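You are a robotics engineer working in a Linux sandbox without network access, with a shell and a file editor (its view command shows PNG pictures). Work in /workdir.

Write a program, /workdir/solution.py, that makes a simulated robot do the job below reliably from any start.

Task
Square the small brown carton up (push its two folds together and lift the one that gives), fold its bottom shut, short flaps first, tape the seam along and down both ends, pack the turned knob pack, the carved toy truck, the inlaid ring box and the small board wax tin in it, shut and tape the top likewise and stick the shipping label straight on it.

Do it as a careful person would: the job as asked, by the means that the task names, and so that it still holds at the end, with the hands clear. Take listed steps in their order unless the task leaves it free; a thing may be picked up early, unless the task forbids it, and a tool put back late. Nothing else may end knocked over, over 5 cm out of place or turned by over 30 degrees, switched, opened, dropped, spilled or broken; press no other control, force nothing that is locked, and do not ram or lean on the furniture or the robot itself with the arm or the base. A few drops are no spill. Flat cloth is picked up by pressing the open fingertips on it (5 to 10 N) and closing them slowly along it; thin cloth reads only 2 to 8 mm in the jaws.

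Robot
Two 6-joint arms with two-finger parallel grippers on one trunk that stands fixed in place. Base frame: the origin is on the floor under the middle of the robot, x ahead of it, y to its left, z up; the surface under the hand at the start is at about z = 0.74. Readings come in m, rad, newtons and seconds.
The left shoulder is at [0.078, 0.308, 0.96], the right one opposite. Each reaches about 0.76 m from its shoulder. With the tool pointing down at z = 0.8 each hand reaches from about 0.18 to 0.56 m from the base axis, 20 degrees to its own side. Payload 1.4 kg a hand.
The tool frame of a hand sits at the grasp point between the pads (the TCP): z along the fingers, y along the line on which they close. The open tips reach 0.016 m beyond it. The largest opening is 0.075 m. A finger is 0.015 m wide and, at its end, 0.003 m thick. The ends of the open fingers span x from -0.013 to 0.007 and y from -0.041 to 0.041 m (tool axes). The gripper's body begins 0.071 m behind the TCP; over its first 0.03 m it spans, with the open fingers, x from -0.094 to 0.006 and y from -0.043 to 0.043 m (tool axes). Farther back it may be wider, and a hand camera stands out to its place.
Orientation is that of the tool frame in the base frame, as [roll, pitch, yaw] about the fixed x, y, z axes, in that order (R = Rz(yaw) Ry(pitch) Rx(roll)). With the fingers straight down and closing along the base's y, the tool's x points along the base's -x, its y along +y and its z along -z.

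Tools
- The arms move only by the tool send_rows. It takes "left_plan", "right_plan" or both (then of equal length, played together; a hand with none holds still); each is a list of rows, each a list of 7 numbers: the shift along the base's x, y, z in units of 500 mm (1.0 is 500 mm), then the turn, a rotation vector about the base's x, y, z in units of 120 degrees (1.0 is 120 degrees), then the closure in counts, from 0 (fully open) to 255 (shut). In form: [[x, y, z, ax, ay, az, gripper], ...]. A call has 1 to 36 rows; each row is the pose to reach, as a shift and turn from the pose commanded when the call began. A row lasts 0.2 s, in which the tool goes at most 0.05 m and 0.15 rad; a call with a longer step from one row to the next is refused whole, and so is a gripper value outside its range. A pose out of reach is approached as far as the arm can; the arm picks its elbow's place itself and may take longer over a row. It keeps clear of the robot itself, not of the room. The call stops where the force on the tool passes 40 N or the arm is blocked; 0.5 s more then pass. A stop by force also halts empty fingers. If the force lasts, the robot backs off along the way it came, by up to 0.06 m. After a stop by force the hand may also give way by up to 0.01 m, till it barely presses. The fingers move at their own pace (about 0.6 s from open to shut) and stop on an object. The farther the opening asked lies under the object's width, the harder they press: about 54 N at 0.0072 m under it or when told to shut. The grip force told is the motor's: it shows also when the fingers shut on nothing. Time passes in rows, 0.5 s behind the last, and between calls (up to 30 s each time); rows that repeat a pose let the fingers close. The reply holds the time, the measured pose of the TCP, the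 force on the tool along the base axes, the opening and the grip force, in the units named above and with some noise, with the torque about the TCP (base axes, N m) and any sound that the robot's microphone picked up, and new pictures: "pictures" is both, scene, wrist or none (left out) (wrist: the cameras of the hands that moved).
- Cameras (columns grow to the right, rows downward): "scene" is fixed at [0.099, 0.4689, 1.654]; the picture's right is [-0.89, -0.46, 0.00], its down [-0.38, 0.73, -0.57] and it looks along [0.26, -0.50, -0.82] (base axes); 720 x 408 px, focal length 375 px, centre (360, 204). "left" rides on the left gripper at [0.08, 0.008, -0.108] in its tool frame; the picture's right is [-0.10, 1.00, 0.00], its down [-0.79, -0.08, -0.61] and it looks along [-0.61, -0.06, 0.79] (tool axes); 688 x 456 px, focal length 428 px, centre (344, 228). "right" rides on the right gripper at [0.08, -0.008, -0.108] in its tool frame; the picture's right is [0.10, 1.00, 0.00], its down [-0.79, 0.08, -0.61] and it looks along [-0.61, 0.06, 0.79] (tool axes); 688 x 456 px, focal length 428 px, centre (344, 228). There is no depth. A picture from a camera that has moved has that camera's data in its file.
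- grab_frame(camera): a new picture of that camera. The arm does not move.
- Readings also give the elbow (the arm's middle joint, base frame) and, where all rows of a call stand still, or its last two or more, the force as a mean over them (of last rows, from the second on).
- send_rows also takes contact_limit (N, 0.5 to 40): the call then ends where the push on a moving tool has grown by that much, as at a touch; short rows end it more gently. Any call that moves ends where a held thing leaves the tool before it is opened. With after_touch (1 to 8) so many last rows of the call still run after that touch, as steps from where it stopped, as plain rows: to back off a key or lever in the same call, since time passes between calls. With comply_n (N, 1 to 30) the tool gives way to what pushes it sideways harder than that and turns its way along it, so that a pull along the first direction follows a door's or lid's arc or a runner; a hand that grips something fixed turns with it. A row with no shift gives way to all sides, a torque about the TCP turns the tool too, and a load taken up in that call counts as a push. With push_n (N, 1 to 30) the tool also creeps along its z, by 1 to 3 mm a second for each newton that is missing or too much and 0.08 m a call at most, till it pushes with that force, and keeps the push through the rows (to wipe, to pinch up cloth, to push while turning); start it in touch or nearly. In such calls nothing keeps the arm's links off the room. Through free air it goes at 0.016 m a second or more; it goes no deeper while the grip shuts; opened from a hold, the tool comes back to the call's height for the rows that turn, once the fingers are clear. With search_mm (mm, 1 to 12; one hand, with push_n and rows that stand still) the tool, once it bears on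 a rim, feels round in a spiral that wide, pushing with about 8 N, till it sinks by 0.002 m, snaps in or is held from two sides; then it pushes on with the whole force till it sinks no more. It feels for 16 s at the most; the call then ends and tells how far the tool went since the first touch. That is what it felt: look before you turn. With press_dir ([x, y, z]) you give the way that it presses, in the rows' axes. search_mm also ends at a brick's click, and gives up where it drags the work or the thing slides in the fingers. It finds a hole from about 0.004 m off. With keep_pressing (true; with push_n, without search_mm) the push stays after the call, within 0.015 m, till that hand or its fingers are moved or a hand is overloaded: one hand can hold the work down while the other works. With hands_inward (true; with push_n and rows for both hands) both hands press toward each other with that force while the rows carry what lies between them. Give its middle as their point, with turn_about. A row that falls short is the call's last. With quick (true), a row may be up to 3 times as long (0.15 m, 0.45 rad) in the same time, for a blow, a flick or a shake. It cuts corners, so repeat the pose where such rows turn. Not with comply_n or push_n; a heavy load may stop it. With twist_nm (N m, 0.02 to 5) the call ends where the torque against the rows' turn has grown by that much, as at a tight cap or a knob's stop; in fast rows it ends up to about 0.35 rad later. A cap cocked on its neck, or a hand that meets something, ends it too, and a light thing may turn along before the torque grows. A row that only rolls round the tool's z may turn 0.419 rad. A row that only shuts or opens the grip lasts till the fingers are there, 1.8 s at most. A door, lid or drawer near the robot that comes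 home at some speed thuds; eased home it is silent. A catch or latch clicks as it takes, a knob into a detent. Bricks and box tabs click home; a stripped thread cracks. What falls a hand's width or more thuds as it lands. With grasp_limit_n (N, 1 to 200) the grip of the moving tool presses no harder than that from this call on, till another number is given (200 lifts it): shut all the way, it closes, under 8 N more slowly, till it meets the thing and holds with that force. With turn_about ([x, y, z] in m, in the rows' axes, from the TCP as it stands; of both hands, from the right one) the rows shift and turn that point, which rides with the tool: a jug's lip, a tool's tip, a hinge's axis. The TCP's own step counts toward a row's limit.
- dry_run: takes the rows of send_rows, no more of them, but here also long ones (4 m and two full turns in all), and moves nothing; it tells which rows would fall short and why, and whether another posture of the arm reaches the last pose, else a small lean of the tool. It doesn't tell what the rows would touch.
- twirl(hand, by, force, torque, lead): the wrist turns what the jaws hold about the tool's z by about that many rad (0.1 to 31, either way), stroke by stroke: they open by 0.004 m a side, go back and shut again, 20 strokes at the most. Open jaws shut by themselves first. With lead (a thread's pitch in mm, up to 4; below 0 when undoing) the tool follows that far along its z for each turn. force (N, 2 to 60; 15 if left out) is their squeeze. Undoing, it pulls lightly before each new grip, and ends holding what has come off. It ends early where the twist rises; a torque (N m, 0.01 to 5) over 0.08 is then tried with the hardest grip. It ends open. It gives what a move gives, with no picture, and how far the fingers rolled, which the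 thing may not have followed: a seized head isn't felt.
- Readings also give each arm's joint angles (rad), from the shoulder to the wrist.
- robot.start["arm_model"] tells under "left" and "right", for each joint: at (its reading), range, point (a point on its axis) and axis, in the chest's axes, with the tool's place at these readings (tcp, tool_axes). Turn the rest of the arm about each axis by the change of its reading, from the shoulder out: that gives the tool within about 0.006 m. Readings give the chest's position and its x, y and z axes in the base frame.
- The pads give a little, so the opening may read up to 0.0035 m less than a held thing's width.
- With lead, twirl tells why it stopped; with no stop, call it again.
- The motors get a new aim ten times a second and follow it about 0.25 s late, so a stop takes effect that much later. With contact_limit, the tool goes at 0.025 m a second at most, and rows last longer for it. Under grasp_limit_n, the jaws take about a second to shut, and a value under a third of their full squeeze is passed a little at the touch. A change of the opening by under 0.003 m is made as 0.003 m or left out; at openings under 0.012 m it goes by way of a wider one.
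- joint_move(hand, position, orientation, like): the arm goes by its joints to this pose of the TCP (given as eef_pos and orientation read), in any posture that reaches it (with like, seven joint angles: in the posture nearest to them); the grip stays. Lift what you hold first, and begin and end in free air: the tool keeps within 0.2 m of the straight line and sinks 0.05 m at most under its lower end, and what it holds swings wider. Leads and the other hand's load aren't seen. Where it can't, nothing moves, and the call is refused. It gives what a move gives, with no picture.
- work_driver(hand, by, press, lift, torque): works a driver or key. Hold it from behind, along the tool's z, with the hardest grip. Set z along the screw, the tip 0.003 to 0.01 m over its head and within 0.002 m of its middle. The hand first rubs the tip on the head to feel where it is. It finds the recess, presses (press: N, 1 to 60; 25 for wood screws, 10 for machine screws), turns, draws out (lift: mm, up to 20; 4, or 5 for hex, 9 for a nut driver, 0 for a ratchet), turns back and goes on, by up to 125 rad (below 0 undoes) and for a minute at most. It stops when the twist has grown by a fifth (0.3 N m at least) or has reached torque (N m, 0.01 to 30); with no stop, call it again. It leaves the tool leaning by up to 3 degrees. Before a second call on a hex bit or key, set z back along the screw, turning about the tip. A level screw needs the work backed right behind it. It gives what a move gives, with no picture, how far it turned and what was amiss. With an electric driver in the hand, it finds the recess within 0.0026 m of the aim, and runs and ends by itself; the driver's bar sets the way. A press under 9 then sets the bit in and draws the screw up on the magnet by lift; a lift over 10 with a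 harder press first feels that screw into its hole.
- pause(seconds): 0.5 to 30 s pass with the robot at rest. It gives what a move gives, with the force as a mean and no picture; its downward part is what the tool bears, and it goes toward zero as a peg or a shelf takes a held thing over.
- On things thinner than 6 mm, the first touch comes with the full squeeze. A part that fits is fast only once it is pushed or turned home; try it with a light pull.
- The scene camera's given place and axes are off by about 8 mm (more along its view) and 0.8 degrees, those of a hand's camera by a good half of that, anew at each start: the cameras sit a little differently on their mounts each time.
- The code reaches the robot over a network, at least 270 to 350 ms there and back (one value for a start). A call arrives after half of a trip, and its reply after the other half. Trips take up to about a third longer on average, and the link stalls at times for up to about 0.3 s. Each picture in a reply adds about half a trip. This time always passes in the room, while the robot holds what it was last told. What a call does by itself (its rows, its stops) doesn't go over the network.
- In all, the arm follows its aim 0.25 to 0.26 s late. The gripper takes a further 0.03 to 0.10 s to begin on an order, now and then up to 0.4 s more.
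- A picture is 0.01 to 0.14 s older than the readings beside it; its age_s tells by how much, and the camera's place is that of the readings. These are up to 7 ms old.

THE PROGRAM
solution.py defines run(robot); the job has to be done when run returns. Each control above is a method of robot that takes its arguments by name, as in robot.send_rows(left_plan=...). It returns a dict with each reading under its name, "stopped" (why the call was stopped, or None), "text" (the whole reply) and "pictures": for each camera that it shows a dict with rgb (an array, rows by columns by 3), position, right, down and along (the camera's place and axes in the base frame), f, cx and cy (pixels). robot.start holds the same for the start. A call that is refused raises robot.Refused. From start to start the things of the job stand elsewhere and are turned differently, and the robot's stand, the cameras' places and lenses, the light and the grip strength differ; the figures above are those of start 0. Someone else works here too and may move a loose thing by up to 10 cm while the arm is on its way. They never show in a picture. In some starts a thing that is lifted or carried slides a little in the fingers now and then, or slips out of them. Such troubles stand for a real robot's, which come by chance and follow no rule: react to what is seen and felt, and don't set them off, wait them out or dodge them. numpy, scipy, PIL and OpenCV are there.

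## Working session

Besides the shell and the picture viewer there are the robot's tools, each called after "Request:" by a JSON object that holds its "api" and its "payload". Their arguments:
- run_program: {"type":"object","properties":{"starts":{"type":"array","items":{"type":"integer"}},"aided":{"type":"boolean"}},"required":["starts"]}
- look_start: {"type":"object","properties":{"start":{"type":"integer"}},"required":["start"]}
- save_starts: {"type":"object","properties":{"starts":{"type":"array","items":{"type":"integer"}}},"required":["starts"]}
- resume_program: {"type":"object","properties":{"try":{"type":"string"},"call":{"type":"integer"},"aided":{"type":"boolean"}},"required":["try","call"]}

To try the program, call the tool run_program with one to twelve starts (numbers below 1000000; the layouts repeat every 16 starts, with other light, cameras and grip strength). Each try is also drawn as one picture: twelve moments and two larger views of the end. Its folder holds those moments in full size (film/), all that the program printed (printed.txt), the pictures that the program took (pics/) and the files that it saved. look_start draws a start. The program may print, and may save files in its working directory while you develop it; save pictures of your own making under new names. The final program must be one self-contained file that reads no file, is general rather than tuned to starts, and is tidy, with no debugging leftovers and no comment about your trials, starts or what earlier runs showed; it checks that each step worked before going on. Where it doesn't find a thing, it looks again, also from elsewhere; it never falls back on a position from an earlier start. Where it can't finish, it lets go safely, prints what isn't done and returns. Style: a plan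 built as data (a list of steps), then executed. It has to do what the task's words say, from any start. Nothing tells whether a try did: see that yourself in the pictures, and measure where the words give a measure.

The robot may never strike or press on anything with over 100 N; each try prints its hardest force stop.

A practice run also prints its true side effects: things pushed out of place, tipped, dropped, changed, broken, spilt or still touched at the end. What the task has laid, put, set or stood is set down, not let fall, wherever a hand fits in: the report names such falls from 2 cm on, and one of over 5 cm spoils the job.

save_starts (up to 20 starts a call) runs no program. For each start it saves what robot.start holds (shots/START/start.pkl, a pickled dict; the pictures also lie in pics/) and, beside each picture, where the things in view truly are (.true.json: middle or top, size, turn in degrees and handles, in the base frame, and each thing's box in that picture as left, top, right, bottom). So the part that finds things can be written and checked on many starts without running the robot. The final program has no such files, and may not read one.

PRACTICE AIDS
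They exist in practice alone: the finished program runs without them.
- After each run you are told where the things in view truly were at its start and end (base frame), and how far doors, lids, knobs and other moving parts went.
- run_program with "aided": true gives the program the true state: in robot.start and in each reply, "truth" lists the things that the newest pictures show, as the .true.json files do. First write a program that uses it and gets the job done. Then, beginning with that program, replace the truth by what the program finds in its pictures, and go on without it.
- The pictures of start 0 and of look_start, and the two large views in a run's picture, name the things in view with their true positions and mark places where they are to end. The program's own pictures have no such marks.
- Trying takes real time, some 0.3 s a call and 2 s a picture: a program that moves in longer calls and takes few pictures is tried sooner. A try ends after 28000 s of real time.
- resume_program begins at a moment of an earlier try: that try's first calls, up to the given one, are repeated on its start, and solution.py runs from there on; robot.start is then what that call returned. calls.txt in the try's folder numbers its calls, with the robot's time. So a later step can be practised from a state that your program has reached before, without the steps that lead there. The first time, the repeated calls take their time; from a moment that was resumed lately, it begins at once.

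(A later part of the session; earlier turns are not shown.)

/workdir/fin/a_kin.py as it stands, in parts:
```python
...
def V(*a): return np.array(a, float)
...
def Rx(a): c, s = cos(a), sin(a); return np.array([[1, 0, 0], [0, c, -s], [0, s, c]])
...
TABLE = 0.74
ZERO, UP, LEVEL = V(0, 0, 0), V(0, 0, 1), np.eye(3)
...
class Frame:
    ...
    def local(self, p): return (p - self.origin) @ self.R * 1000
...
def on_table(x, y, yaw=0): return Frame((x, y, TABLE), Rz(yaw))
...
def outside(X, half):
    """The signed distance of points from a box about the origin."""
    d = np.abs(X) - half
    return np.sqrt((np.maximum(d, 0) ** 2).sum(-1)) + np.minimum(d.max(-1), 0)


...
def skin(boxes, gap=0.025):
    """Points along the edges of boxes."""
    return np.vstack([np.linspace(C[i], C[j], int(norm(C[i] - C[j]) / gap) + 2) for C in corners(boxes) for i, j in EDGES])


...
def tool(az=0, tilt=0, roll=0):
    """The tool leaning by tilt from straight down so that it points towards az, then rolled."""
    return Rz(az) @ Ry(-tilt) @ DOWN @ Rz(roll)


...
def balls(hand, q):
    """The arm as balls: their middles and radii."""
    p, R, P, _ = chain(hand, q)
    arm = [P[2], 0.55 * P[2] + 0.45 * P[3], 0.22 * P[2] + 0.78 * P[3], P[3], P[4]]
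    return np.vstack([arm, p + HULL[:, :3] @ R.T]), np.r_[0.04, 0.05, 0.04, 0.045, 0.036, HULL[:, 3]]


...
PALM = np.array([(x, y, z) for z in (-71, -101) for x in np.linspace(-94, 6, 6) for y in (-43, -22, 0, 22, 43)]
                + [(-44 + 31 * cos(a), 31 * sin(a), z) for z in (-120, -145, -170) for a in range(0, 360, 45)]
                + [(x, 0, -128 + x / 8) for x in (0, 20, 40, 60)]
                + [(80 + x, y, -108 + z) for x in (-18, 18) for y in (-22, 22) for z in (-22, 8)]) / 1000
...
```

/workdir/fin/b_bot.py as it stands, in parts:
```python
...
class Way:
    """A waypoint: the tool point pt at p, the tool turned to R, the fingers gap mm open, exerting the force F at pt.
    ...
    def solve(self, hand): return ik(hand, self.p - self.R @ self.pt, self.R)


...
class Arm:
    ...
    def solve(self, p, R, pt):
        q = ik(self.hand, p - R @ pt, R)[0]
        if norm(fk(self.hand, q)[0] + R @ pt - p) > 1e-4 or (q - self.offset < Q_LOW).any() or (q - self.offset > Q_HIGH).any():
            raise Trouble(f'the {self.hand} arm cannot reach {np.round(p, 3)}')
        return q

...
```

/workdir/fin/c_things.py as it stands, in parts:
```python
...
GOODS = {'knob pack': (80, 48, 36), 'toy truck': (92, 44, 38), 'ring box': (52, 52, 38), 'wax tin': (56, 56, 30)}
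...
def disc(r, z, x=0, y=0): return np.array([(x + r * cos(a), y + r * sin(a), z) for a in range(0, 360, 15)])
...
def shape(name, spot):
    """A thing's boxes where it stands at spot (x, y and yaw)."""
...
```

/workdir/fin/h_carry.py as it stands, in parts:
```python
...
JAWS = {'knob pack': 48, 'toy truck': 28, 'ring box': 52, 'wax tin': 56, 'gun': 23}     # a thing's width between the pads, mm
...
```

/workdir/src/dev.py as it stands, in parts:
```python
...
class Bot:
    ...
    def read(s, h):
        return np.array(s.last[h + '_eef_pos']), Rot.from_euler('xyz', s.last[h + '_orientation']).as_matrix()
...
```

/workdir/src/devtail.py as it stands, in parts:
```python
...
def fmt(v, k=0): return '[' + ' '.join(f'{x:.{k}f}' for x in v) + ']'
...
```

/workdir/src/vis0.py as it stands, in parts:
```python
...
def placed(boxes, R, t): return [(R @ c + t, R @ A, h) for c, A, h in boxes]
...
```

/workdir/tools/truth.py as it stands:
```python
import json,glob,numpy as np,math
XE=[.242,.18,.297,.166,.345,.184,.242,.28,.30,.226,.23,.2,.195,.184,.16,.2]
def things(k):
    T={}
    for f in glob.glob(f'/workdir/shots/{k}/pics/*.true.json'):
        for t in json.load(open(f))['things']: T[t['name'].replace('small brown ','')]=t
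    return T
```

Request:
{"api": "resume_program", "payload": {"try": "085_start0", "call": 519, "aided": true}}

```text
start 0: the program ran to its end; ended at 1313 s after 133 calls; force stops 0; side effects: none; picture: runs/086_start0/film.png
truly, at the start (base frame, m): small brown carton middle [0.506, -0.221, 0.742], turned -89.0 degrees; turned knob pack middle [0.447, 0.208, 0.758], turned -175.0 degrees; small brown carton inside top [0.461, -0.222, 0.818], turned -89.0 degrees; carved toy truck middle [0.492, 0.017, 0.759], turned 97.0 degrees; inlaid ring box middle [0.363, -0.055, 0.759], turned -13.0 degrees; small board wax tin middle [0.323, 0.085, 0.755], turned -37.0 degrees; shipping label middle [0.594, 0.043, 0.815], turned -102.0 degrees; small brown carton left bottom flap middle [0.42, -0.188, 0.748], turned to 0.0 degrees (shut 90.0, open 0.0); small brown carton front bottom flap middle [0.417, -0.223, 0.742], turned to 0.0 degrees (shut 90.0, open 0.0); small brown carton left wall middle [0.505, -0.186, 0.748], turned to 2.0 degrees (shut 90.0, open 0.0); small brown carton back bottom flap middle [0.42, -0.373, 0.751], turned to 0.0 degrees (shut 90.0, open 0.0); small brown carton back wall middle [0.509, -0.371, 0.751], turned to 178.0 degrees (shut 90.0, open 0.0); small brown carton left top flap middle [0.59, -0.184, 0.748], turned to 0.0 degrees (shut 90.0, open 0.0); small brown carton front top flap middle [0.595, -0.219, 0.742], turned to 0.0 degrees (shut 90.0, open 0.0); small brown carton back top flap middle [0.598, -0.369, 0.751], turned to 0.0 degrees (shut 90.0, open 0.0); label feeder middle [0.619, 0.038, 0.777], turned -102.0 degrees
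truly, at the end (base frame, m): small brown carton middle [0.456, -0.035, 0.792], turned -35.0 degrees; turned knob pack middle [0.447, 0.208, 0.758], turned -175.0 degrees; small brown carton inside top [0.412, -0.099, 0.748], turned -35.0 degrees; carved toy truck middle [0.557, 0.187, 0.759], turned 96.0 degrees; inlaid ring box middle [0.336, 0.179, 0.759], turned -13.0 degrees; small board wax tin middle [0.323, 0.085, 0.755], turned -37.0 degrees; shipping label middle [0.594, 0.043, 0.815], turned -102.0 degrees; small brown carton back top flap middle [0.369, -0.162, 0.882], turned to -0.7 degrees (shut 90.0, open 0.0); small brown carton front top flap middle [0.459, -0.031, 0.881], turned to -6.6 degrees (shut 90.0, open 0.0); small brown carton left top flap middle [0.32, -0.034, 0.878], turned to -1.0 degrees (shut 90.0, open 0.0); small brown carton right top flap middle [0.505, -0.162, 0.878], turned to -0.0 degrees (shut 90.0, open 0.0); small brown carton back wall middle [0.369, -0.162, 0.793], turned to 90.1 degrees (shut 90.0, open 0.0); small brown carton left wall middle [0.321, -0.035, 0.793], turned to 89.9 degrees (shut 90.0, open 0.0); small brown carton right wall middle [0.504, -0.162, 0.793], turned to 89.9 degrees (shut 90.0, open 0.0); small brown carton front bottom flap middle [0.434, -0.067, 0.742], turned to 90.0 degrees (shut 90.0, open 0.0); small brown carton back bottom flap middle [0.39, -0.131, 0.742], turned to 89.6 degrees (shut 90.0, open 0.0)
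truly, parts that move: small brown carton left bottom flap turns from 90 (shut) to 0 (open) degrees: 0 at the start, 0 to 90.6 on the way, 89.7 at the end; small brown carton front bottom flap turns from 90 (shut) to 0 (open) degrees: 0 at the start, 0 to 90.4 on the way, 90 at the end; small brown carton left wall turns from 90 (shut) to 0 (open) degrees: 2 at the start, 2 to 89.9 on the way, 89.9 at the end; small brown carton back bottom flap turns from 90 (shut) to 0 (open) degrees: 0 at the start, 0 to 90.4 on the way, 89.6 at the end; small brown carton back wall turns from 90 (shut) to 0 (open) degrees: 178 at the start, 90.1 to 178 on the way, 90.1 at the end; small brown carton left top flap turns from 90 (shut) to 0 (open) degrees: 0 at the start, -1 to 0 on the way, -1 at the end; small brown carton front top flap turns from 90 (shut) to 0 (open) degrees: 0 at the start, -18.6 to 4.1 on the way, -6.6 at the end; small brown carton back top flap turns from 90 (shut) to 0 (open) degrees: 0 at the start, -0.7 to 1.5 on the way, -0.7 at the end
az 0
gauge [1 -7 8]
56 40 1 [22 -22] half [53] ft=-4 lW=90 c[468 -26 792]-36/90
30 40 1 [42 -33] half [38] ft=-4 lW=90 c[463 -36 793]-39/90
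56 150 1 [40 -37] half [36] ft=-6 lW=90 c[454 -44 797]-36/92
56 125 1 [29 -26] half [48] ft=-6 lW=90 c[456 -42 793]-36/90
30 40 0 [19 -7] half [97] ft=-7 lW=90 c[456 -35 792]-35/90
13 probe #652 t1313 cpu1
```

```bash
cd /workdir; cat > /tmp/p1.py <<'E'
exec(open('/workdir/tools/lays.py').read())
from scipy.optimize import minimize
def pts(gap):
    P=[]
    for side in (-1,1):
        for back in (0,10,20,32,46,60,75,87):
            fl=np.interp(back,(0,46,75),(3,14,25))
            for x in np.linspace(-max(9,8+back*0.98),6,2+back//20): P+=[(x,side*(gap/2+y),16-back) for y in (0,fl)]
    return np.vstack([np.array(P),PALM*1000+V(1,0,0)*(PALM[:,:1]>0.05)*4])
names=list(GOODS);Z={'knob pack':29,'toy truck':31,'ring box':29,'wax tin':25}
def margins(u,spot,hand='right',show=False):
    at=on_table(*spot);out={};placed=[]
    for n,(x,y,pitch,cant,al) in zip(names,u.reshape(4,5)):
        L,W,H=GOODS[n];T=Rx(cant);s=np.sign(cant)
        o=V(x,y-s*W/2,7)+T@V(0,s*W/2,0);R=T@tool(0,pitch);p=o+T@V(al,0,Z[n])
        P=p+pts(JAWS[n]+9)@R.T
        C=np.vstack([disc(28,0),disc(28,H)]) if n=='wax tin' else skin(shape(n,ZERO),0.01)*1000-UP*TABLE*1000
        C=np.vstack([o+C@T.T,V(x,y,7)+C])
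        low=P[P[:,2]<185]
        out[n]=dict(xp=110-low[:,0].max(),xm=110+low[:,0].min(),yp=75-low[:,1].max(),ym=75+low[:,1].min(),wall=min(110-abs(C[:,0]).max(),75-abs(C[:,1]).max()))
        for m,(c,h) in placed:
            out[n]['f '+m[:4]]=outside(P-c,h).min()+3;out[n]['t '+m[:4]]=outside(C-c,h).min()+3
        q,mg=Way(at(*p),at.R@R,pt=ZERO).solve(hand);X,r=balls(hand,q);X=at.local(X[:5])
        rim=skin([(V(0,0,.14),LEVEL,V(.11,.075,.04))],0.008)*1000
        out[n]['arm']=(norm(X[:,None]-rim,axis=2).min(1)-r[:5]*1000).min();out[n]['q']=mg*100
        placed.append((n,(V(x,y,7+H/2),V(L,W,H)/2)))
    if show:
        for n,v in zip(names,u.reshape(4,5)): print(n,fmt(v),' '.join(f'{k}={a:.0f}' for k,a in out[n].items()))
    return np.array([a for o in out.values() for a in o.values()])
spot=V(.424,-.084,-36)
for sy in (1,-1):
  for sx in (1,-1):
    u0=np.array([(-42*sx,34*sy,-20*sx,15*sy,5*sx),(44*sx,-38*sy,20*sx,-8*sy,-5*sx),(-38*sx,-33*sy,-20*sx,-15*sy,0),(42*sx,31*sy,20*sx,15*sy,0)],float).ravel()
    f=least_squares(lambda u:np.r_[np.exp(-margins(u,spot)/5)*8,u[3::5]/40,u[4::5]/V(25,20,5,1)],u0,max_nfev=40);print(sx,sy,round(f.cost,2));margins(f.x,spot,show=True)
E
python3 /tmp/p1.py
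```

```text
1 1 75.79
knob pack [-42 36 -19 18 5] xp=19 xm=10 yp=7 ym=27 wall=15 arm=14 q=57
toy truck [44 -37 20 -10 -5] xp=8 xm=8 yp=43 ym=9 wall=16 f knob=35 t knob=24 arm=42 q=56
ring box [-37 -33 -17 -14 1] xp=25 xm=6 yp=29 ym=4 wall=16 f knob=1 t knob=13 f toy =9 t toy =12 arm=19 q=24
wax tin [39 28 19 10 -1] xp=6 xm=10 yp=4 ym=25 wall=19 f knob=35 t knob=16 f toy =0 t toy =13 f ring=38 t ring=33 arm=38 q=69
-1 1 17.89
knob pack [56 43 35 21 4] xp=13 xm=12 yp=9 ym=15 wall=8 arm=13 q=93
toy truck [-35 -45 -15 -19 8] xp=20 xm=11 yp=31 ym=11 wall=8 f knob=18 t knob=33 arm=15 q=15
ring box [64 -39 36 -19 0] xp=13 xm=14 yp=14 ym=9 wall=10 f knob=8 t knob=22 f toy =27 t toy =30 arm=16 q=45
wax tin [-26 35 -13 19 1] xp=21 xm=9 yp=7 ym=21 wall=12 f knob=16 t knob=17 f toy =6 t toy =24 f ring=7 t ring=49 arm=16 q=65
1 -1 43.37
knob pack [-41 -37 -19 -19 6] xp=20 xm=10 yp=24 ym=8 wall=14 arm=15 q=9
toy truck [45 44 21 12 -5] xp=8 xm=8 yp=7 ym=42 wall=9 f knob=36 t knob=30 arm=44 q=69
ring box [-36 32 -16 14 2] xp=24 xm=6 yp=6 ym=28 wall=17 f knob=2 t knob=13 f toy =8 t toy =12 arm=19 q=55
wax tin [39 -31 20 -13 -0] xp=8 xm=8 yp=22 ym=6 wall=16 f knob=35 t knob=15 f toy =5 t toy =21 f ring=36 t ring=32 arm=31 q=45
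-1 -1 16.33
knob pack [62 -41 42 -21 3] xp=22 xm=12 yp=14 ym=10 wall=8 arm=14 q=49
toy truck [-18 44 -10 20 4] xp=14 xm=13 yp=17 ym=22 wall=9 f knob=18 t knob=29 arm=17 q=66
ring box [71 39 39 19 -0] xp=11 xm=19 yp=8 ym=13 wall=10 f knob=7 t knob=21 f toy =23 t toy =20 arm=16 q=95
wax tin [-19 -36 -10 -18 0] xp=19 xm=8 yp=22 ym=8 wall=11 f knob=17 t knob=15 f toy =6 t toy =24 f ring=9 t ring=49 arm=17 q=18
```

```bash
cd /workdir; wc -l fin/*.py; cat tools/b.sh; cat src/devtail.py; cat fin/z_plan.py
```

```text
  192 fin/a_kin.py
  209 fin/b_bot.py
   77 fin/c_things.py
  265 fin/d_see.py
  129 fin/e_find.py
  300 fin/f_holds.py
  178 fin/g_job.py
  126 fin/h_carry.py
  141 fin/i_carton.py
  105 fin/j_seal.py
    4 fin/z_plan.py
 1726 total
#!/bin/bash
# b.sh FIRST LAST TRACE [resume run] [extra file]
cd /workdir; cat fin/*.py src/devtail.py $5 > solution.py; echo "FIRST, LAST, TRACE, RESUME = $1, $2, [$3], '$4'" >> solution.py; python3 -m py_compile solution.py

# ======== dev
import pickle, time
def fmt(v, k=0): return '[' + ' '.join(f'{x:.{k}f}' for x in v) + ']'
def _slim(v):
    w = copy.copy(v)
    for k in ('light', 'strength', 'hue', 'brown', 'hidden'): vars(w).pop(k, None)
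    return w
class Dev(Job):
    n = 0; T = {}; trace = False; shots = []
    def call(s, name, **a):
        r = Job.call(s, name, **a); s.n += 1
        if r.get('truth'): s.T = {**s.T, **{t['name'].replace('small brown ', ''): t for t in r['truth']}}
        if r.get('stopped') or 'out of reach' in r.get('text', ''): print(f'  #{s.n} NOTE', str(r['stopped'])[:90], [l[:120] for l in r['text'].split('\n') if 'reach' in l])
        s.sounds = [l for l in r.get('text', '').split('\n') if l.startswith('heard')]
        if s.sounds and not s.trace: print(f'  #{s.n}', *s.sounds)
        return r
    def move(s, ways, **k):
        ok = Job.move(s, ways, **k)
        if s.trace and not any(w.joints for ws in ways.values() for w in (ws if isinstance(ws, list) else [ws])): s.say({h: (w[-1] if isinstance(w, list) else w).pt for h, w in ways.items()})
        return ok
    def log(s, c, share, views):
        s.views = views; o = f'  see #{s.n} {fmt(c.spot * V(1000, 1000, 1))} {share:.2f} n{len(views)}'
        if c.skew > 20: o += f' sk{c.skew:.0f} {fmt(c.upper)}'
        if 'carton' in s.T:
            t = s.T['carton']; m = panels(c.middle, c.skew, c.upper, c.lower)
            k = min((0, 2), key=lambda k: norm(m[3 * k][0] - t['centre'])); o += f" err{fmt((m[3 * k][0] - t['centre']) @ c.frame.R * 1000)}{wrap(c.spot[2] - t['yaw'], 180):.0f}"
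        print(o)
    def log_layout(s, plans): a = s.layout; print('  layout', *[fmt(x * [1000, 1000, 1]) for x in (a.flat, a.standing, a.tipping, a.laid)], fmt([p.left_over for p in plans], 1))
    def log_hold(s, h): print(' ', type(h).__name__, ' '.join(f'{getattr(h, n):.{0 if abs(c[1]) > 1 else 2}f}' for n, c in h.CHOICES.items()), f'| {h.left_over:.1f}')
    def log_choice(s, name, b): print(f'  {name} #{s.n} {b[0]:.1f}', *((b[1], f'tilt{deg(math.acos(-b[2].R[2, 2])):.0f}', fmt(s.spots[name] * V(1000, 1000, 1)), fmt(b[3] * V(1000, 1000, 1))) if len(b) > 1 else ()))
    def log_text(s, t): print(' ', t)
    def say(s, pts):
        o = f'#{s.n}'; at = s.carton.frame
        for h, pt in pts.items():
            a = s.arms[h]; o += f" {h[0]}{fmt(at.local(a.pose(pt)[0]))} F{fmt(a.exerts(pt) @ at.R)}" + (f' g{a.gap:.0f}' if 0.5 < a.gap < 73 else '')
        now = s.state(); print(o, now if now != getattr(s, 'was', '') else '', *s.sounds); s.was = now
    def state(s):
        T = s.T
        o = ' '.join(f"{''.join(w[0] for w in n.split()[1:-1])}{'W' if 'wall' in n else ''}={t['now']:.0f}" for n, t in sorted(T.items()) if 'now' in t and abs(t['now']) >= 1.5 and n not in ('carton back wall', 'carton right wall') and (s.carton.lower.min() < 45 or 'bottom' not in n))
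        if 'carton' in T: o += f" c{fmt(V(*T['carton']['centre']) * 1000)}{T['carton']['yaw']:.0f}/{T['carton']['tilt']}"
        return o
def _enc(o):
    if isinstance(o, (Arm, Eyes, Carton, Frame, Way, View, Hold)): return ('@', type(o).__name__, {k: _enc(v) for k, v in vars(_slim(o) if isinstance(o, View) else o).items() if k != 'bot'})
    if isinstance(o, dict): return {k: _enc(v) for k, v in o.items()}
    if isinstance(o, (list, tuple)): return type(o)(map(_enc, o))
    return o
def _dec(o):
    if isinstance(o, tuple) and len(o) == 3 and isinstance(o[0], str) and o[0] == '@':
        x = object.__new__(globals()[o[1]]); vars(x).update(_dec(o[2])); return x
    if isinstance(o, dict): return {k: _dec(v) for k, v in o.items()}
    if isinstance(o, (list, tuple)): return type(o)(map(_dec, o))
    return o
def save_state(job, path, views=False):
    pickle.dump(_enc({k: v for k, v in vars(job).items() if k not in ('robot', 'reply', 'left', 'right', 'trace') and (views or k != 'views')}), open(path, 'wb'))
def load_state(path, robot=None):
    job = Dev(robot) if robot else object.__new__(Dev)
    vars(job).update(_dec(pickle.load(open(path, 'rb')))); job.eyes.bot = job; job.left, job.right = job.arms['left'], job.arms['right']
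    job.heard = ''
    if job.layout and not hasattr(job.layout, 'laid'):
        L = job.layout; L.tip_x, L.tip_y, L.tip_yaw = L.tipping - L.standing
        job.layout = Arrangement([getattr(L, n, c[0]) for n, c in Arrangement.CHOICES.items()], known={})
    if robot:
        for a in job.arms.values(): a.take(robot.start)
    return job
def run(robot):
    import traceback
    job = load_state(f'/workdir/runs/{RESUME}/s{FIRST}.pkl', robot) if RESUME else Dev(robot)
    for k, (what, step, *args) in enumerate(PLAN):
        if not FIRST <= k <= LAST: continue
        job.trace = k in TRACE; t = time.process_time()
        try: step(job, *args)
        except Exception as e:
            print(f'FAILED {k} {what} #{job.n}:', e if isinstance(e, Trouble) else traceback.format_exc()[-900:]); save_state(job, 'fail.pkl', True); return
        save_state(job, f's{k + 1}.pkl', True); vars(job).pop('views', None)
        print(f'{k} {what} #{job.n} t{job.reply.get("time_s", 0):.0f} cpu{time.process_time() - t:.0f}', job.state() if job.trace else '')

PLAN = [('survey', survey), ('arrange', arrange), ('make room', make_room), ('drag', drag), ('square', square), ('stand up', stand_up),
        ('short', fold_pair, ShortFolding, 84), ('long', fold_pair, LongFolding, 50), ('gun', take_gun), ('tape', tape), ('gun back', return_gun),
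        ('lay down', lay_down), ('stand up', stand_up)]
```

```bash
cd /workdir; cat fin/a_kin.py fin/b_bot.py fin/c_things.py
```

```text
"""Squares up a flat carton, shuts and tapes its bottom, packs it, shuts and tapes its top and labels it.

The work is listed in PLAN at the end of the file. Lengths are metres in the base frame. Places on a
thing are millimetres in that thing's Frame, and angles that are written out are degrees.
"""
import copy
import itertools
import math

import cv2
import numpy as np
from numpy.linalg import norm
from scipy.optimize import least_squares
from scipy.sparse.csgraph import dijkstra
from scipy.spatial.transform import Rotation

rad, deg = math.radians, math.degrees


class Trouble(Exception):
    """A step cannot go on."""


# ---------------------------------------------------------------- geometry

def V(*a): return np.array(a, float)
def unit(v): return np.asarray(v, float) / norm(v)
def rotv(v): return cv2.Rodrigues(np.asarray(v, float))[0]
def logR(R): return Rotation.from_matrix(R).as_rotvec()
def sin(a): return math.sin(rad(a))
def cos(a): return math.cos(rad(a))
def heading(v): return deg(math.atan2(v[1], v[0]))
def wrap(a, period=360): return (a + period / 2) % period - period / 2
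def Rx(a): c, s = cos(a), sin(a); return np.array([[1, 0, 0], [0, c, -s], [0, s, c]])
def Ry(a): c, s = cos(a), sin(a); return np.array([[c, 0, s], [0, 1, 0], [-s, 0, c]])
def Rz(a): c, s = cos(a), sin(a); return np.array([[c, -s, 0], [s, c, 0], [0, 0, 1]])


TABLE = 0.74
ZERO, UP, LEVEL = V(0, 0, 0), V(0, 0, 1), np.eye(3)
DOWN = np.diag(V(-1, 1, -1))
SIGNS = np.array(list(itertools.product((-1, 1), repeat=3)), float)
BALL = np.array([unit(v) for v in itertools.product((-1, 0, 1), repeat=3) if any(v)])


class Frame:
    """A place and a turn. Called with millimetres along its axes, it gives that point in the base frame."""

    def __init__(self, origin, R): self.origin, self.R = V(*origin), R
    def __call__(self, x=0, y=0, z=0): return self.origin + self.R @ V(x, y, z) / 1000
    def along(self, x=0, y=0, z=0): return self.R @ V(x, y, z)
    def local(self, p): return (p - self.origin) @ self.R * 1000
    def box(self, middle, size, turn=LEVEL): return self(*middle), self.R @ turn, V(*size) / 2000
    def spot(self): return V(*self.origin[:2], heading(self.R[:, 0]))


def on_table(x, y, yaw=0): return Frame((x, y, TABLE), Rz(yaw))
def shifted(spot, x=0, y=0, turn=0): return V(*on_table(*spot)(x, y)[:2], spot[2] + turn)


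def corners(boxes):
    """The eight corners of each box. A box is its middle, its axes and its half sizes."""
    return np.array([c + (SIGNS * h) @ A.T for c, A, h in boxes])


def outside(X, half):
    """The signed distance of points from a box about the origin."""
    d = np.abs(X) - half
    return np.sqrt((np.maximum(d, 0) ** 2).sum(-1)) + np.minimum(d.max(-1), 0)


def distance(X, boxes):
    """How far each point stays from the nearest of the boxes."""
    if not boxes: return np.ones(len(X))
    c, A, h = map(np.array, zip(*boxes))
    return outside((X - c[:, None]) @ A, h[:, None]).min(0)


def skin(boxes, gap=0.025):
    """Points along the edges of boxes."""
    return np.vstack([np.linspace(C[i], C[j], int(norm(C[i] - C[j]) / gap) + 2) for C in corners(boxes) for i, j in EDGES])


EDGES = [(i, j) for i in range(8) for j in range(i) if bin(i ^ j).count('1') == 1]

# ---------------------------------------------------------------- the arms

HANDS = ('left', 'right')
SIDE = {'left': 1, 'right': -1}
OTHER = {'left': 'right', 'right': 'left'}
Q_LOW = V(-2.583, -1.536, 0.035, -1.536, 0.035, -2.059)
Q_HIGH = V(3.019, 2.059, 3.054, 1.536, 3.107, 2.059)
UPPER, FORE, FORE_UP, WRIST = 0.264, math.hypot(0.245, 0.06), math.atan2(0.06, 0.245), 0.074
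WRIST_TO_TCP = V(0.044, 0, 0.1663)
TIP = V(-0.002, 0, 0.016)                       # the end of the shut fingers, in the tool frame
STIFF = V(65, 65, 65, 12, 10, 10)               # N m per rad by which a joint trails its aim
DRAG = V(4.5, 10, 8.5, 7.5, 6, 7) / 1000        # rad by which friction holds a joint back
SHELF = (V(-0.1, 0, 0.8335), LEVEL, V(0.265, 0.42, 0.0115))
MAST = (V(-0.3, 0, 0.8), LEVEL, V(0.268, 0.074, 0.45))
HULL = np.array([(x, side * y, z, r) for x, y, z, r in (      # the hand as the robot sees it when it keeps clear of itself
    (-40, 0, -115, 25), (-112, 0, -128, 17), (-78, 47, -45, 13), (-8, 49, -37, 12), (-47, 71, -100, 10), (88, 0, -109, 16),
    (44, 0, -133, 9), (-49, 27, -5, 9), (3, 29, 13, 8)) for side in {1, -1 if y else 1}]) / 1000


def shoulder(hand): return V(0.06, 0.3 * SIDE[hand], 0.96)


def tool(az=0, tilt=0, roll=0):
    """The tool leaning by tilt from straight down so that it points towards az, then rolled."""
    return Rz(az) @ Ry(-tilt) @ DOWN @ Rz(roll)


def chain(hand, q):
    """The tool's place and turn, and a point on each joint's axis with that axis."""
    s, base = SIDE[hand], shoulder(hand)
    Z = Rz(-s * deg(q[0])); start = base + Z[:, 0] * 0.02
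    elbow = start + Z @ V(math.sin(q[1]), 0, math.cos(q[1])) * UPPER
    a = q[1] + q[2] - math.pi / 2
    wrist = elbow + Z @ V(math.cos(a - FORE_UP), 0, -math.sin(a - FORE_UP)) * FORE
    A = Z @ Ry(deg(a + q[3]) - 90); B = A @ Rx(s * (deg(q[4]) - 90)); R = B @ Rz(s * deg(q[5])) @ DOWN
    ball = wrist - A[:, 2] * WRIST
    return (ball + R @ WRIST_TO_TCP, R, np.array([base, start, elbow, wrist, ball, ball]),
            np.array([V(0, 0, -s), Z[:, 1], Z[:, 1], Z[:, 1], s * A[:, 0], s * B[:, 2]]))


def fk(hand, q): return chain(hand, q)[:2]


def jacobian(hand, q, pt=ZERO):
    """How the tool point pt moves with each joint."""
    p, R, points, axes = chain(hand, q)
    return np.cross(axes, p + R @ pt - points).T


def ik(hand, p, R):
    """Joint angles, and the margin in rad to the nearest limit (negative: out of reach)."""
    s = SIDE[hand]; w = p - R @ WRIST_TO_TCP - shoulder(hand)
    yaw = math.atan2(w[1], w[0]); M = Rz(-deg(yaw)) @ R @ DOWN
    swing = -math.asin(max(-1, min(1, M[1, 2]))); pitch = math.atan2(M[0, 2], M[2, 2])
    x = math.hypot(w[0], w[1]) - 0.02 + WRIST * math.sin(pitch); z = w[2] + WRIST * math.cos(pitch)
    d = math.hypot(x, z)
    bend = math.acos(max(-1, min(1, (d * d - UPPER ** 2 - FORE ** 2) / (2 * UPPER * FORE))))
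    lift = math.atan2(x, z) - math.atan2(FORE * math.sin(bend), UPPER + FORE * math.cos(bend))
    q = V(-s * yaw, lift, bend + FORE_UP, pitch - lift - bend - FORE_UP + math.pi, s * swing + math.pi / 2,
          s * math.atan2(M[1, 0], M[1, 1]))
    return q, min((q - Q_LOW).min(), (Q_HIGH - q).min(), (UPPER + FORE - d - 0.01) * 6)


def balls(hand, q):
    """The arm as balls: their middles and radii."""
    p, R, P, _ = chain(hand, q)
    arm = [P[2], 0.55 * P[2] + 0.45 * P[3], 0.22 * P[2] + 0.78 * P[3], P[3], P[4]]
    return np.vstack([arm, p + HULL[:, :3] @ R.T]), np.r_[0.04, 0.05, 0.04, 0.045, 0.036, HULL[:, 3]]


def leeway(hand, X, r):
    """How far an arm's balls stay from the robot's own body, beyond the gap that the robot keeps."""
    post = outside(X - shoulder(hand) + UP * 0.08, UP * 0.08) - 0.057
    return (np.minimum(distance(X, [SHELF, MAST]), post) - r).min() - 0.011


def apart(X, r, Y, s):
    """How far two arms' balls stay from each other, beyond the gap that the robot keeps."""
    return (norm(X[:, None] - Y, axis=2) - r[:, None] - s).min() - 0.016


def finger_points(gap, side):
    """Points on the skin of one finger, in the tool frame."""
    P = []
    for back in (0, 10, 20, 32, 44, 56, 70, 87):
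        flare = min(3 + 0.18 * min(back, 20) + 0.65 * max(back - 20, 0), 30)
        for x in np.linspace(-max(9, 8 + back * 0.98), 6, 2 + back // 20):
            P += [(x, side * (gap * 500 + y), 16 - back) for y in (0, flare)]
    return np.array(P) / 1000


PALM = np.array([(x, y, z) for z in (-71, -101) for x in np.linspace(-94, 6, 6) for y in (-43, -22, 0, 22, 43)]
                + [(-44 + 31 * cos(a), 31 * sin(a), z) for z in (-120, -145, -170) for a in range(0, 360, 45)]
                + [(x, 0, -128 + x / 8) for x in (0, 20, 40, 60)]
                + [(80 + x, y, -108 + z) for x in (-18, 18) for y in (-22, 22) for z in (-22, 8)]) / 1000
FINGER, FINGER_SIDE = np.vstack([finger_points(0, -1), finger_points(0, 1)]), np.repeat((-1, 1), len(finger_points(0, 1)))


def hand_points(gap):
    """Points on the skin of a hand, in the tool frame."""
    return np.vstack([FINGER + np.outer(FINGER_SIDE, V(0, gap / 2, 0)), PALM])


def counts(gap):
    """The closure that gives this opening, in mm."""
    return int(round(np.interp(gap, (0, 16.6, 27, 40, 45.6, 51, 61, 75), (255, 200, 160, 120, 100, 80, 50, 0))))

# ---------------------------------------------------------------- moving

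class Way:
    """A waypoint: the tool point pt at p, the tool turned to R, the fingers gap mm open, exerting the force F at pt.

    None keeps what is. With joints, the way there is straight in joint angles rather than in space.
    """

    def __init__(self, p=None, R=None, gap=None, F=ZERO, pt=TIP, joints=False):
        self.p, self.R, self.gap, self.F, self.pt, self.joints = p, R, gap, V(*F), pt, joints

    def but(self, **changes):
        other = copy.copy(self); vars(other).update(changes)
        return other

    def back(self, mm, up=0):
        """The same, drawn back along the tool and raised, without force."""
        return self.but(p=self.p + (UP * up - self.R[:, 2] * mm) / 1000, F=ZERO)

    def solve(self, hand): return ik(hand, self.p - self.R @ self.pt, self.R)


def joint_way(hand, q, gap=None): return Way(*fk(hand, q), gap, pt=ZERO, joints=True)


class Arm:
    """One arm: where it is meant to be, and the aim that puts it there in spite of soft joints and friction."""

    def __init__(self, hand, reply):
        self.hand = hand
        self.offset = np.zeros(6)       # true joint angles less the readings
        self.take(reply); self.reset(); self.release()
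        self.opening = 75 if self.gap > 70 else 0

    def take(self, reply):
        self.read = V(*reply[self.hand + '_eef_pos']), Rotation.from_euler('xyz', reply[self.hand + '_orientation']).as_matrix()
        self.q_read = ik(self.hand, *self.read)[0]
        self.gap = reply[self.hand + '_finger_gap'] * 1000

    def reset(self):
        self.sent, self.q = self.read, self.q_read + self.offset
        self.slip, self.trim, self.push = np.zeros((3, 6))

    def release(self):
        self.load = None                # where a held weight acts, in the tool frame, and that weight
        self.held = np.zeros((0, 3))    # points on a held thing, in the tool frame

    def pose(self, pt=TIP):
        p, R = fk(self.hand, self.q_read + self.offset)
        return p + R @ pt, R

    def goal(self, pt=TIP):
        p, R = fk(self.hand, self.q)
        return Way(p + R @ pt, R, pt=pt)

    def give(self, q, pt, F): return jacobian(self.hand, q, pt).T @ F / STIFF

    def exerts(self, pt=TIP):
        """The force that the hand exerts at pt, from how far the joints trail their aim."""
        q = self.q_read + self.offset
        trail = ik(self.hand, *self.sent)[0] - self.q_read - self.slip * DRAG
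        if self.load: trail -= self.give(q, self.load[0], UP * self.load[1])
        return np.linalg.lstsq(jacobian(self.hand, q, pt).T / (STIFF * DRAG)[:, None], trail / DRAG, rcond=None)[0]

    def solve(self, p, R, pt):
        q = ik(self.hand, p - R @ pt, R)[0]
        if norm(fk(self.hand, q)[0] + R @ pt - p) > 1e-4 or (q - self.offset < Q_LOW).any() or (q - self.offset > Q_HIGH).any():
            raise Trouble(f'the {self.hand} arm cannot reach {np.round(p, 3)}')
        return q

    def ends(self, way):
        now = self.goal(way.pt)
        return now.p, now.R, now.p if way.p is None else way.p, now.R if way.R is None else way.R

    def count(self, way, step, turn):
        p0, R0, p1, R1 = self.ends(way)
        joints = abs(self.solve(p1, R1, way.pt) - self.q).max()
        return math.ceil(max(norm(p1 - p0) * 1000 / step, norm(logR(R1 @ R0.T)) / turn, joints / turn, 1) - 1e-6)

    def rows(self, way, n):
        p0, R0, p1, R1 = self.ends(way); turn = logR(R1 @ R0.T)
        q0, q1 = self.q, self.solve(p1, R1, way.pt)
        push0, push1 = self.push, self.give(q1, way.pt, way.F)
        if way.gap is not None: self.opening = way.gap
        rows = []
        for k in np.arange(1, n + 1) / n:
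            q = q0 + (q1 - q0) * k if way.joints else self.solve(p0 + (p1 - p0) * k, rotv(turn * k) @ R0, way.pt)
            self.slip = np.clip(self.slip + (q - self.q) / 0.003, -1, 1)
            self.trim = self.trim * np.exp(-abs(q - self.q) / 0.015)
            self.q, self.push = q, push0 + (push1 - push0) * k
            aim = q - self.offset + self.slip * DRAG + self.push + self.trim
            if self.load: aim += self.give(q, self.load[0], UP * self.load[1])
            rows.append((*fk(self.hand, np.clip(aim, Q_LOW + 0.003, Q_HIGH - 0.003)), counts(self.opening)))
        return rows


def clearance(hand, q, points, boxes, other=None):
    """How far an arm stays from the table and the boxes; the robot's own parts count with a 15 mm bonus."""
    p, R = fk(hand, q); X, r = balls(hand, q); P = p + points @ R.T
    own = min(leeway(hand, X, r), apart(X, r, *other) if other else 1)
    return min(own + 0.015, P[:, 2].min() - TABLE, distance(P, boxes).min(), (distance(X[:5], boxes) - r[:5]).min())


class Bot:
    """Both arms, and the calls that move them."""

    def __init__(self, robot):
        self.robot, self.reply = robot, robot.start
        self.arms = {hand: Arm(hand, robot.start) for hand in HANDS}
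        self.left, self.right = self.arms.values()
        self.rng, self.heard = np.random.default_rng(0), ''

    def call(self, name, **args):
        self.reply = getattr(self.robot, name)(**args)
        if 'left_eef_pos' in self.reply:
            for arm in self.arms.values(): arm.take(self.reply)
        self.heard += ''.join(line for line in self.reply.get('text', '').splitlines() if line.startswith('heard'))
        return self.reply

    def move(self, ways, step=30, turn=0.12, hold=0, **options):
        """Plays each hand's waypoints together, in rows of step mm. False where the robot stopped them."""
        ways = {self.arms[h]: w if isinstance(w, list) else [w] for h, w in ways.items()}
        rows, before = {a: [] for a in ways}, {a: dict(vars(a)) for a in ways}
        try:
            for k in range(max(map(len, ways.values()))):
                now = {a: w[k] for a, w in ways.items() if k < len(w)}
                n = max(a.count(w, step, turn) for a, w in now.items())
                for a in ways: rows[a] += a.rows(now[a], n) if a in now else rows[a][-1:] * n
        except Trouble:
            for a in ways: vars(a).update(before[a])
            raise
        short = [{a: (*a.sent, 0) for a in ways}]
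        for row in zip(*rows.values()):
            pairs = {a: (p0, R0, p - p0, logR(R @ R0.T), grip) for (a, (p0, R0, _)), (p, R, grip) in zip(short[-1].items(), row)}
            n = math.ceil(max(max(norm(d) / 0.048, norm(t) / 0.145, 0.001) for _, _, d, t, _ in pairs.values()))
            short += [{a: (p + d * j / n, rotv(t * j / n) @ R, grip) for a, (p, R, d, t, grip) in pairs.items()} for j in range(1, n + 1)]
        short = short[1:] + short[-1:] * hold
        for k in range(0, len(short), 36):
            part = short[k:k + 36]
            plans = {a.hand + '_plan': [[*map(float, (p - a.sent[0]) / 0.5), *map(float, logR(R @ a.sent[1].T) / rad(120)), grip]
                                        for p, R, grip in (row[a] for row in part)] for a in ways}
            self.call('send_rows', **plans, **options)
            if self.reply['stopped'] or 'out of reach' in self.reply['text']:
                for a in self.arms.values() if self.reply['stopped'] else ways: a.reset()
                return False
            for a in ways: a.sent = part[-1][a][:2]
        return True

    def play(self, ways, **options):
        """Like move, where the work cannot go on after a stop."""
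        if not self.move(ways, **options) and self.reply['stopped']: raise Trouble(self.reply['stopped'].split(';')[0])

    def settle(self, *hands, within=1.5, tries=2):
        """Takes out what is left between goal and readings, in free air."""
        for _ in range(tries):
            off = [a for a in map(self.arms.get, hands) if norm(a.pose()[0] - a.goal().p) > within / 1000]
            if not off: return
            for a in off:
                miss = a.q - a.q_read - a.offset
                miss *= abs(miss) > 0.002
                slip = np.where(miss == 0, a.slip, np.sign(miss))
                a.trim, a.slip = a.trim + miss * (0.5 + 0.5 * (slip * a.slip > 0.5)), slip
            self.move({a.hand: Way() for a in off}, hold=1)

    def route(self, hand, goal, gap, boxes, wanted):
        """Joint postures that lead a hand to the posture goal, clear of the boxes and of the other arm."""
        arm = self.arms[hand]; other = balls(OTHER[hand], self.arms[OTHER[hand]].q)
        points = np.vstack([hand_points(gap / 1000), hand_points(arm.gap / 1000)[:len(FINGER)], arm.held])
        ends = [(fk(hand, q), clearance(hand, q, points, boxes, other)) for q in (arm.q, goal)]

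        def free(q):
            p = fk(hand, q)[0]
            need = min([wanted] + [c - 0.004 + 0.15 * norm(p - p0) for (p0, _), c in ends])
            return clearance(hand, q, points, boxes, other) > need

        def open_between(a, b): return all(map(free, np.linspace(a, b, int(abs(b - a).max() / 0.045) + 3)[1:-1]))

        if open_between(arm.q, goal): return [goal]
        nodes, blocked, passed = [arm.q, goal], set(), set()
        for spread in (0.03, 0.08, 0.15, 0.25):
            for _ in range(40):
                (p, R), _ = ends[self.rng.integers(2)]
                k = self.rng.uniform(0.3, 1.5) * spread
                q, margin = ik(hand, p + (UP - R[:, 2] * self.rng.uniform() + self.rng.normal(size=3) * 0.5) * k,
                               rotv(self.rng.normal(size=3) * k * 2) @ R)
                for q in (q, q + (goal - arm.q) * self.rng.uniform(-0.6, 0.6) * (self.rng.random(6) < 0.5)):
                    if margin > 0.08 and (q > Q_LOW + 0.08).all() and (q < Q_HIGH - 0.08).all() and free(q): nodes.append(q)
            Q = np.array(nodes); cost = norm((Q[:, None] - Q) * V(1, 1, 1, 0.6, 0.6, 0.4), axis=2) + 0.1
            for _ in range(120):
                for i, j in blocked: cost[i, j] = cost[j, i] = 0
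                length, came = dijkstra(cost, indices=1, return_predecessors=True)
                if np.isinf(length[0]): break
                path = [0]
                while path[-1] != 1: path.append(came[path[-1]])
                for edge in zip(path, path[1:]):
                    if edge not in passed and not open_between(*Q[list(edge)]): blocked.add(edge); break
                    passed.add(edge)
                else:
                    return list(Q[path[1:]])
        raise Trouble(f'the {hand} hand finds no free way')

    def travel(self, hand, way, boxes, turn=0.13):
        """Takes a hand through free air to a waypoint."""
        arm = self.arms[hand]; gap = arm.opening if way.gap is None else way.gap
        for wanted in (0.025, 0.045, 0.06):
            path = self.route(hand, arm.solve(way.p, way.R, way.pt), gap, boxes, wanted)
            if self.move({hand: [joint_way(hand, q, gap) for q in path]}, step=45, turn=turn, hold=1): return
            if self.reply['stopped']: break
        raise Trouble(f'the {hand} hand was stopped on its way')
# ---------------------------------------------------------------- the things

BOARD, FLAP = 3.5, 75.5                 # the card's thickness and a flap's length, mm
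LENGTH, WIDTH, HEIGHT = 220, 150, 101   # the carton inside, mm
GOODS = {'knob pack': (80, 48, 36), 'toy truck': (92, 44, 38), 'ring box': (52, 52, 38), 'wax tin': (56, 56, 30)}
LABEL, LABEL_HEIGHT, LEAFLET_LEAN = (76, 114, 0.2), 75, 35
ROLL, ROLLER = V(40, 8, 29), V(151, -52, 29)    # the tape roll's and the roller's middles in the gun's frame
GUN_GRIP = Frame((-0.055, -0.018, 0.025), tool(180, -12))       # the tool's place on the gun while it tapes


def panels(frame, skew, upper, lower):
    """The carton's twelve panels as boxes, about the middle of its walls: x along the seam, z along the tube.

    Walls and flaps go round from the long wall at -y; a flap is 0 degrees open and 90 shut.
    """
    slant = V(cos(skew), sin(skew), 0) * WIDTH / 2; long = V(LENGTH / 2, 0, 0)
    folds = [-long - slant, long - slant, long + slant, -long + slant]; boxes = []
    for k in range(4):
        a, b = folds[k], folds[(k + 1) % 4]
        width = norm(b - a); u = (b - a) / width; inward = V(-u[1], u[0], 0)
        half = HEIGHT / 2 - BOARD * (k % 2)
        boxes.append(frame.box((a + b - inward * BOARD) / 2, (width, BOARD, 2 * half), np.c_[u, inward, UP]))
        for end, angle in ((1, upper[k]), (-1, lower[k])):
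            out, under = UP * end * cos(angle) + inward * sin(angle), inward * cos(angle) - UP * end * sin(angle)
            boxes.append(frame.box((a + b + out * FLAP - under * BOARD) / 2 + UP * end * half,
                                   (width - 2 * BOARD, BOARD, FLAP), np.c_[u, under, out]))
    return boxes


def backed(panel, mm):
    """A panel's box made thicker by mm on its inner face, or on its outer face where mm is negative."""
    middle, axes, half = panel
    return middle + axes[:, 1] * mm / 2000, axes, half + V(0, abs(mm) / 2000, 0)


class Carton:
    """The carton's state. Its frame lies on the table: under the lower long wall's middle while the carton
    lies (the upper end then points along -y), and under the carton's middle while it stands."""

    def __init__(self, spot, lying=True, skew=2, upper=(0, 0, 0, 0), lower=(0, 0, 0, 0)):
        self.spot, self.lying, self.skew, self.upper, self.lower = V(*spot), lying, skew, V(*upper), V(*lower)

    def but(self, **changes): return Carton(**{**vars(self), **changes})

    @property
    def frame(self): return on_table(*self.spot)

    @property
    def rim(self):
        """The height of the long flaps' upper hinges while it stands, mm."""
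        return HEIGHT + (BOARD if self.lower.min() > 45 else FLAP)

    @property
    def middle(self):
        at = self.frame
        if self.lying: return Frame(at(WIDTH / 2 * cos(self.skew), 0, BOARD + WIDTH / 2 * sin(self.skew)), at.R @ Rx(90))
        return Frame(at(0, 0, self.rim - HEIGHT / 2), at.R)

    def boxes(self): return panels(self.middle, self.skew, self.upper, self.lower)


def block(size, middle): return V(*middle) + SIGNS * size / 2
def disc(r, z, x=0, y=0): return np.array([(x + r * cos(a), y + r * sin(a), z) for a in range(0, 360, 15)])
def gun_boxes(at): return [at.box(ROLL, (100, 100, 58)), at.box((-85, -18, 27), (140, 30, 34)), at.box((125, -35, 29), (80, 60, 58))]


GUN_SKIN = np.vstack([disc(r, z, *c[:2])[::k] for r, c, k in ((55, ROLL, 2), (12, ROLLER, 4)) for z in (0, 58)] + [block((140, 24, 34), (-85, -18, 27))])


def shape(name, spot):
    """A thing's boxes where it stands at spot (x, y and yaw)."""
    at = on_table(*spot)
    if name == 'gun': return gun_boxes(at)
    if name == 'feeder': return [at.box((0, 26, 37.5), (120, 118, 75)), at.box((0, 0, LABEL_HEIGHT), LABEL)]
    if name == 'leaflet': return [at.box((110, 0, 124), (30, 520, 330), Ry(LEAFLET_LEAN))]
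    return [at.box((0, 0, GOODS[name][2] / 2), GOODS[name])]
```

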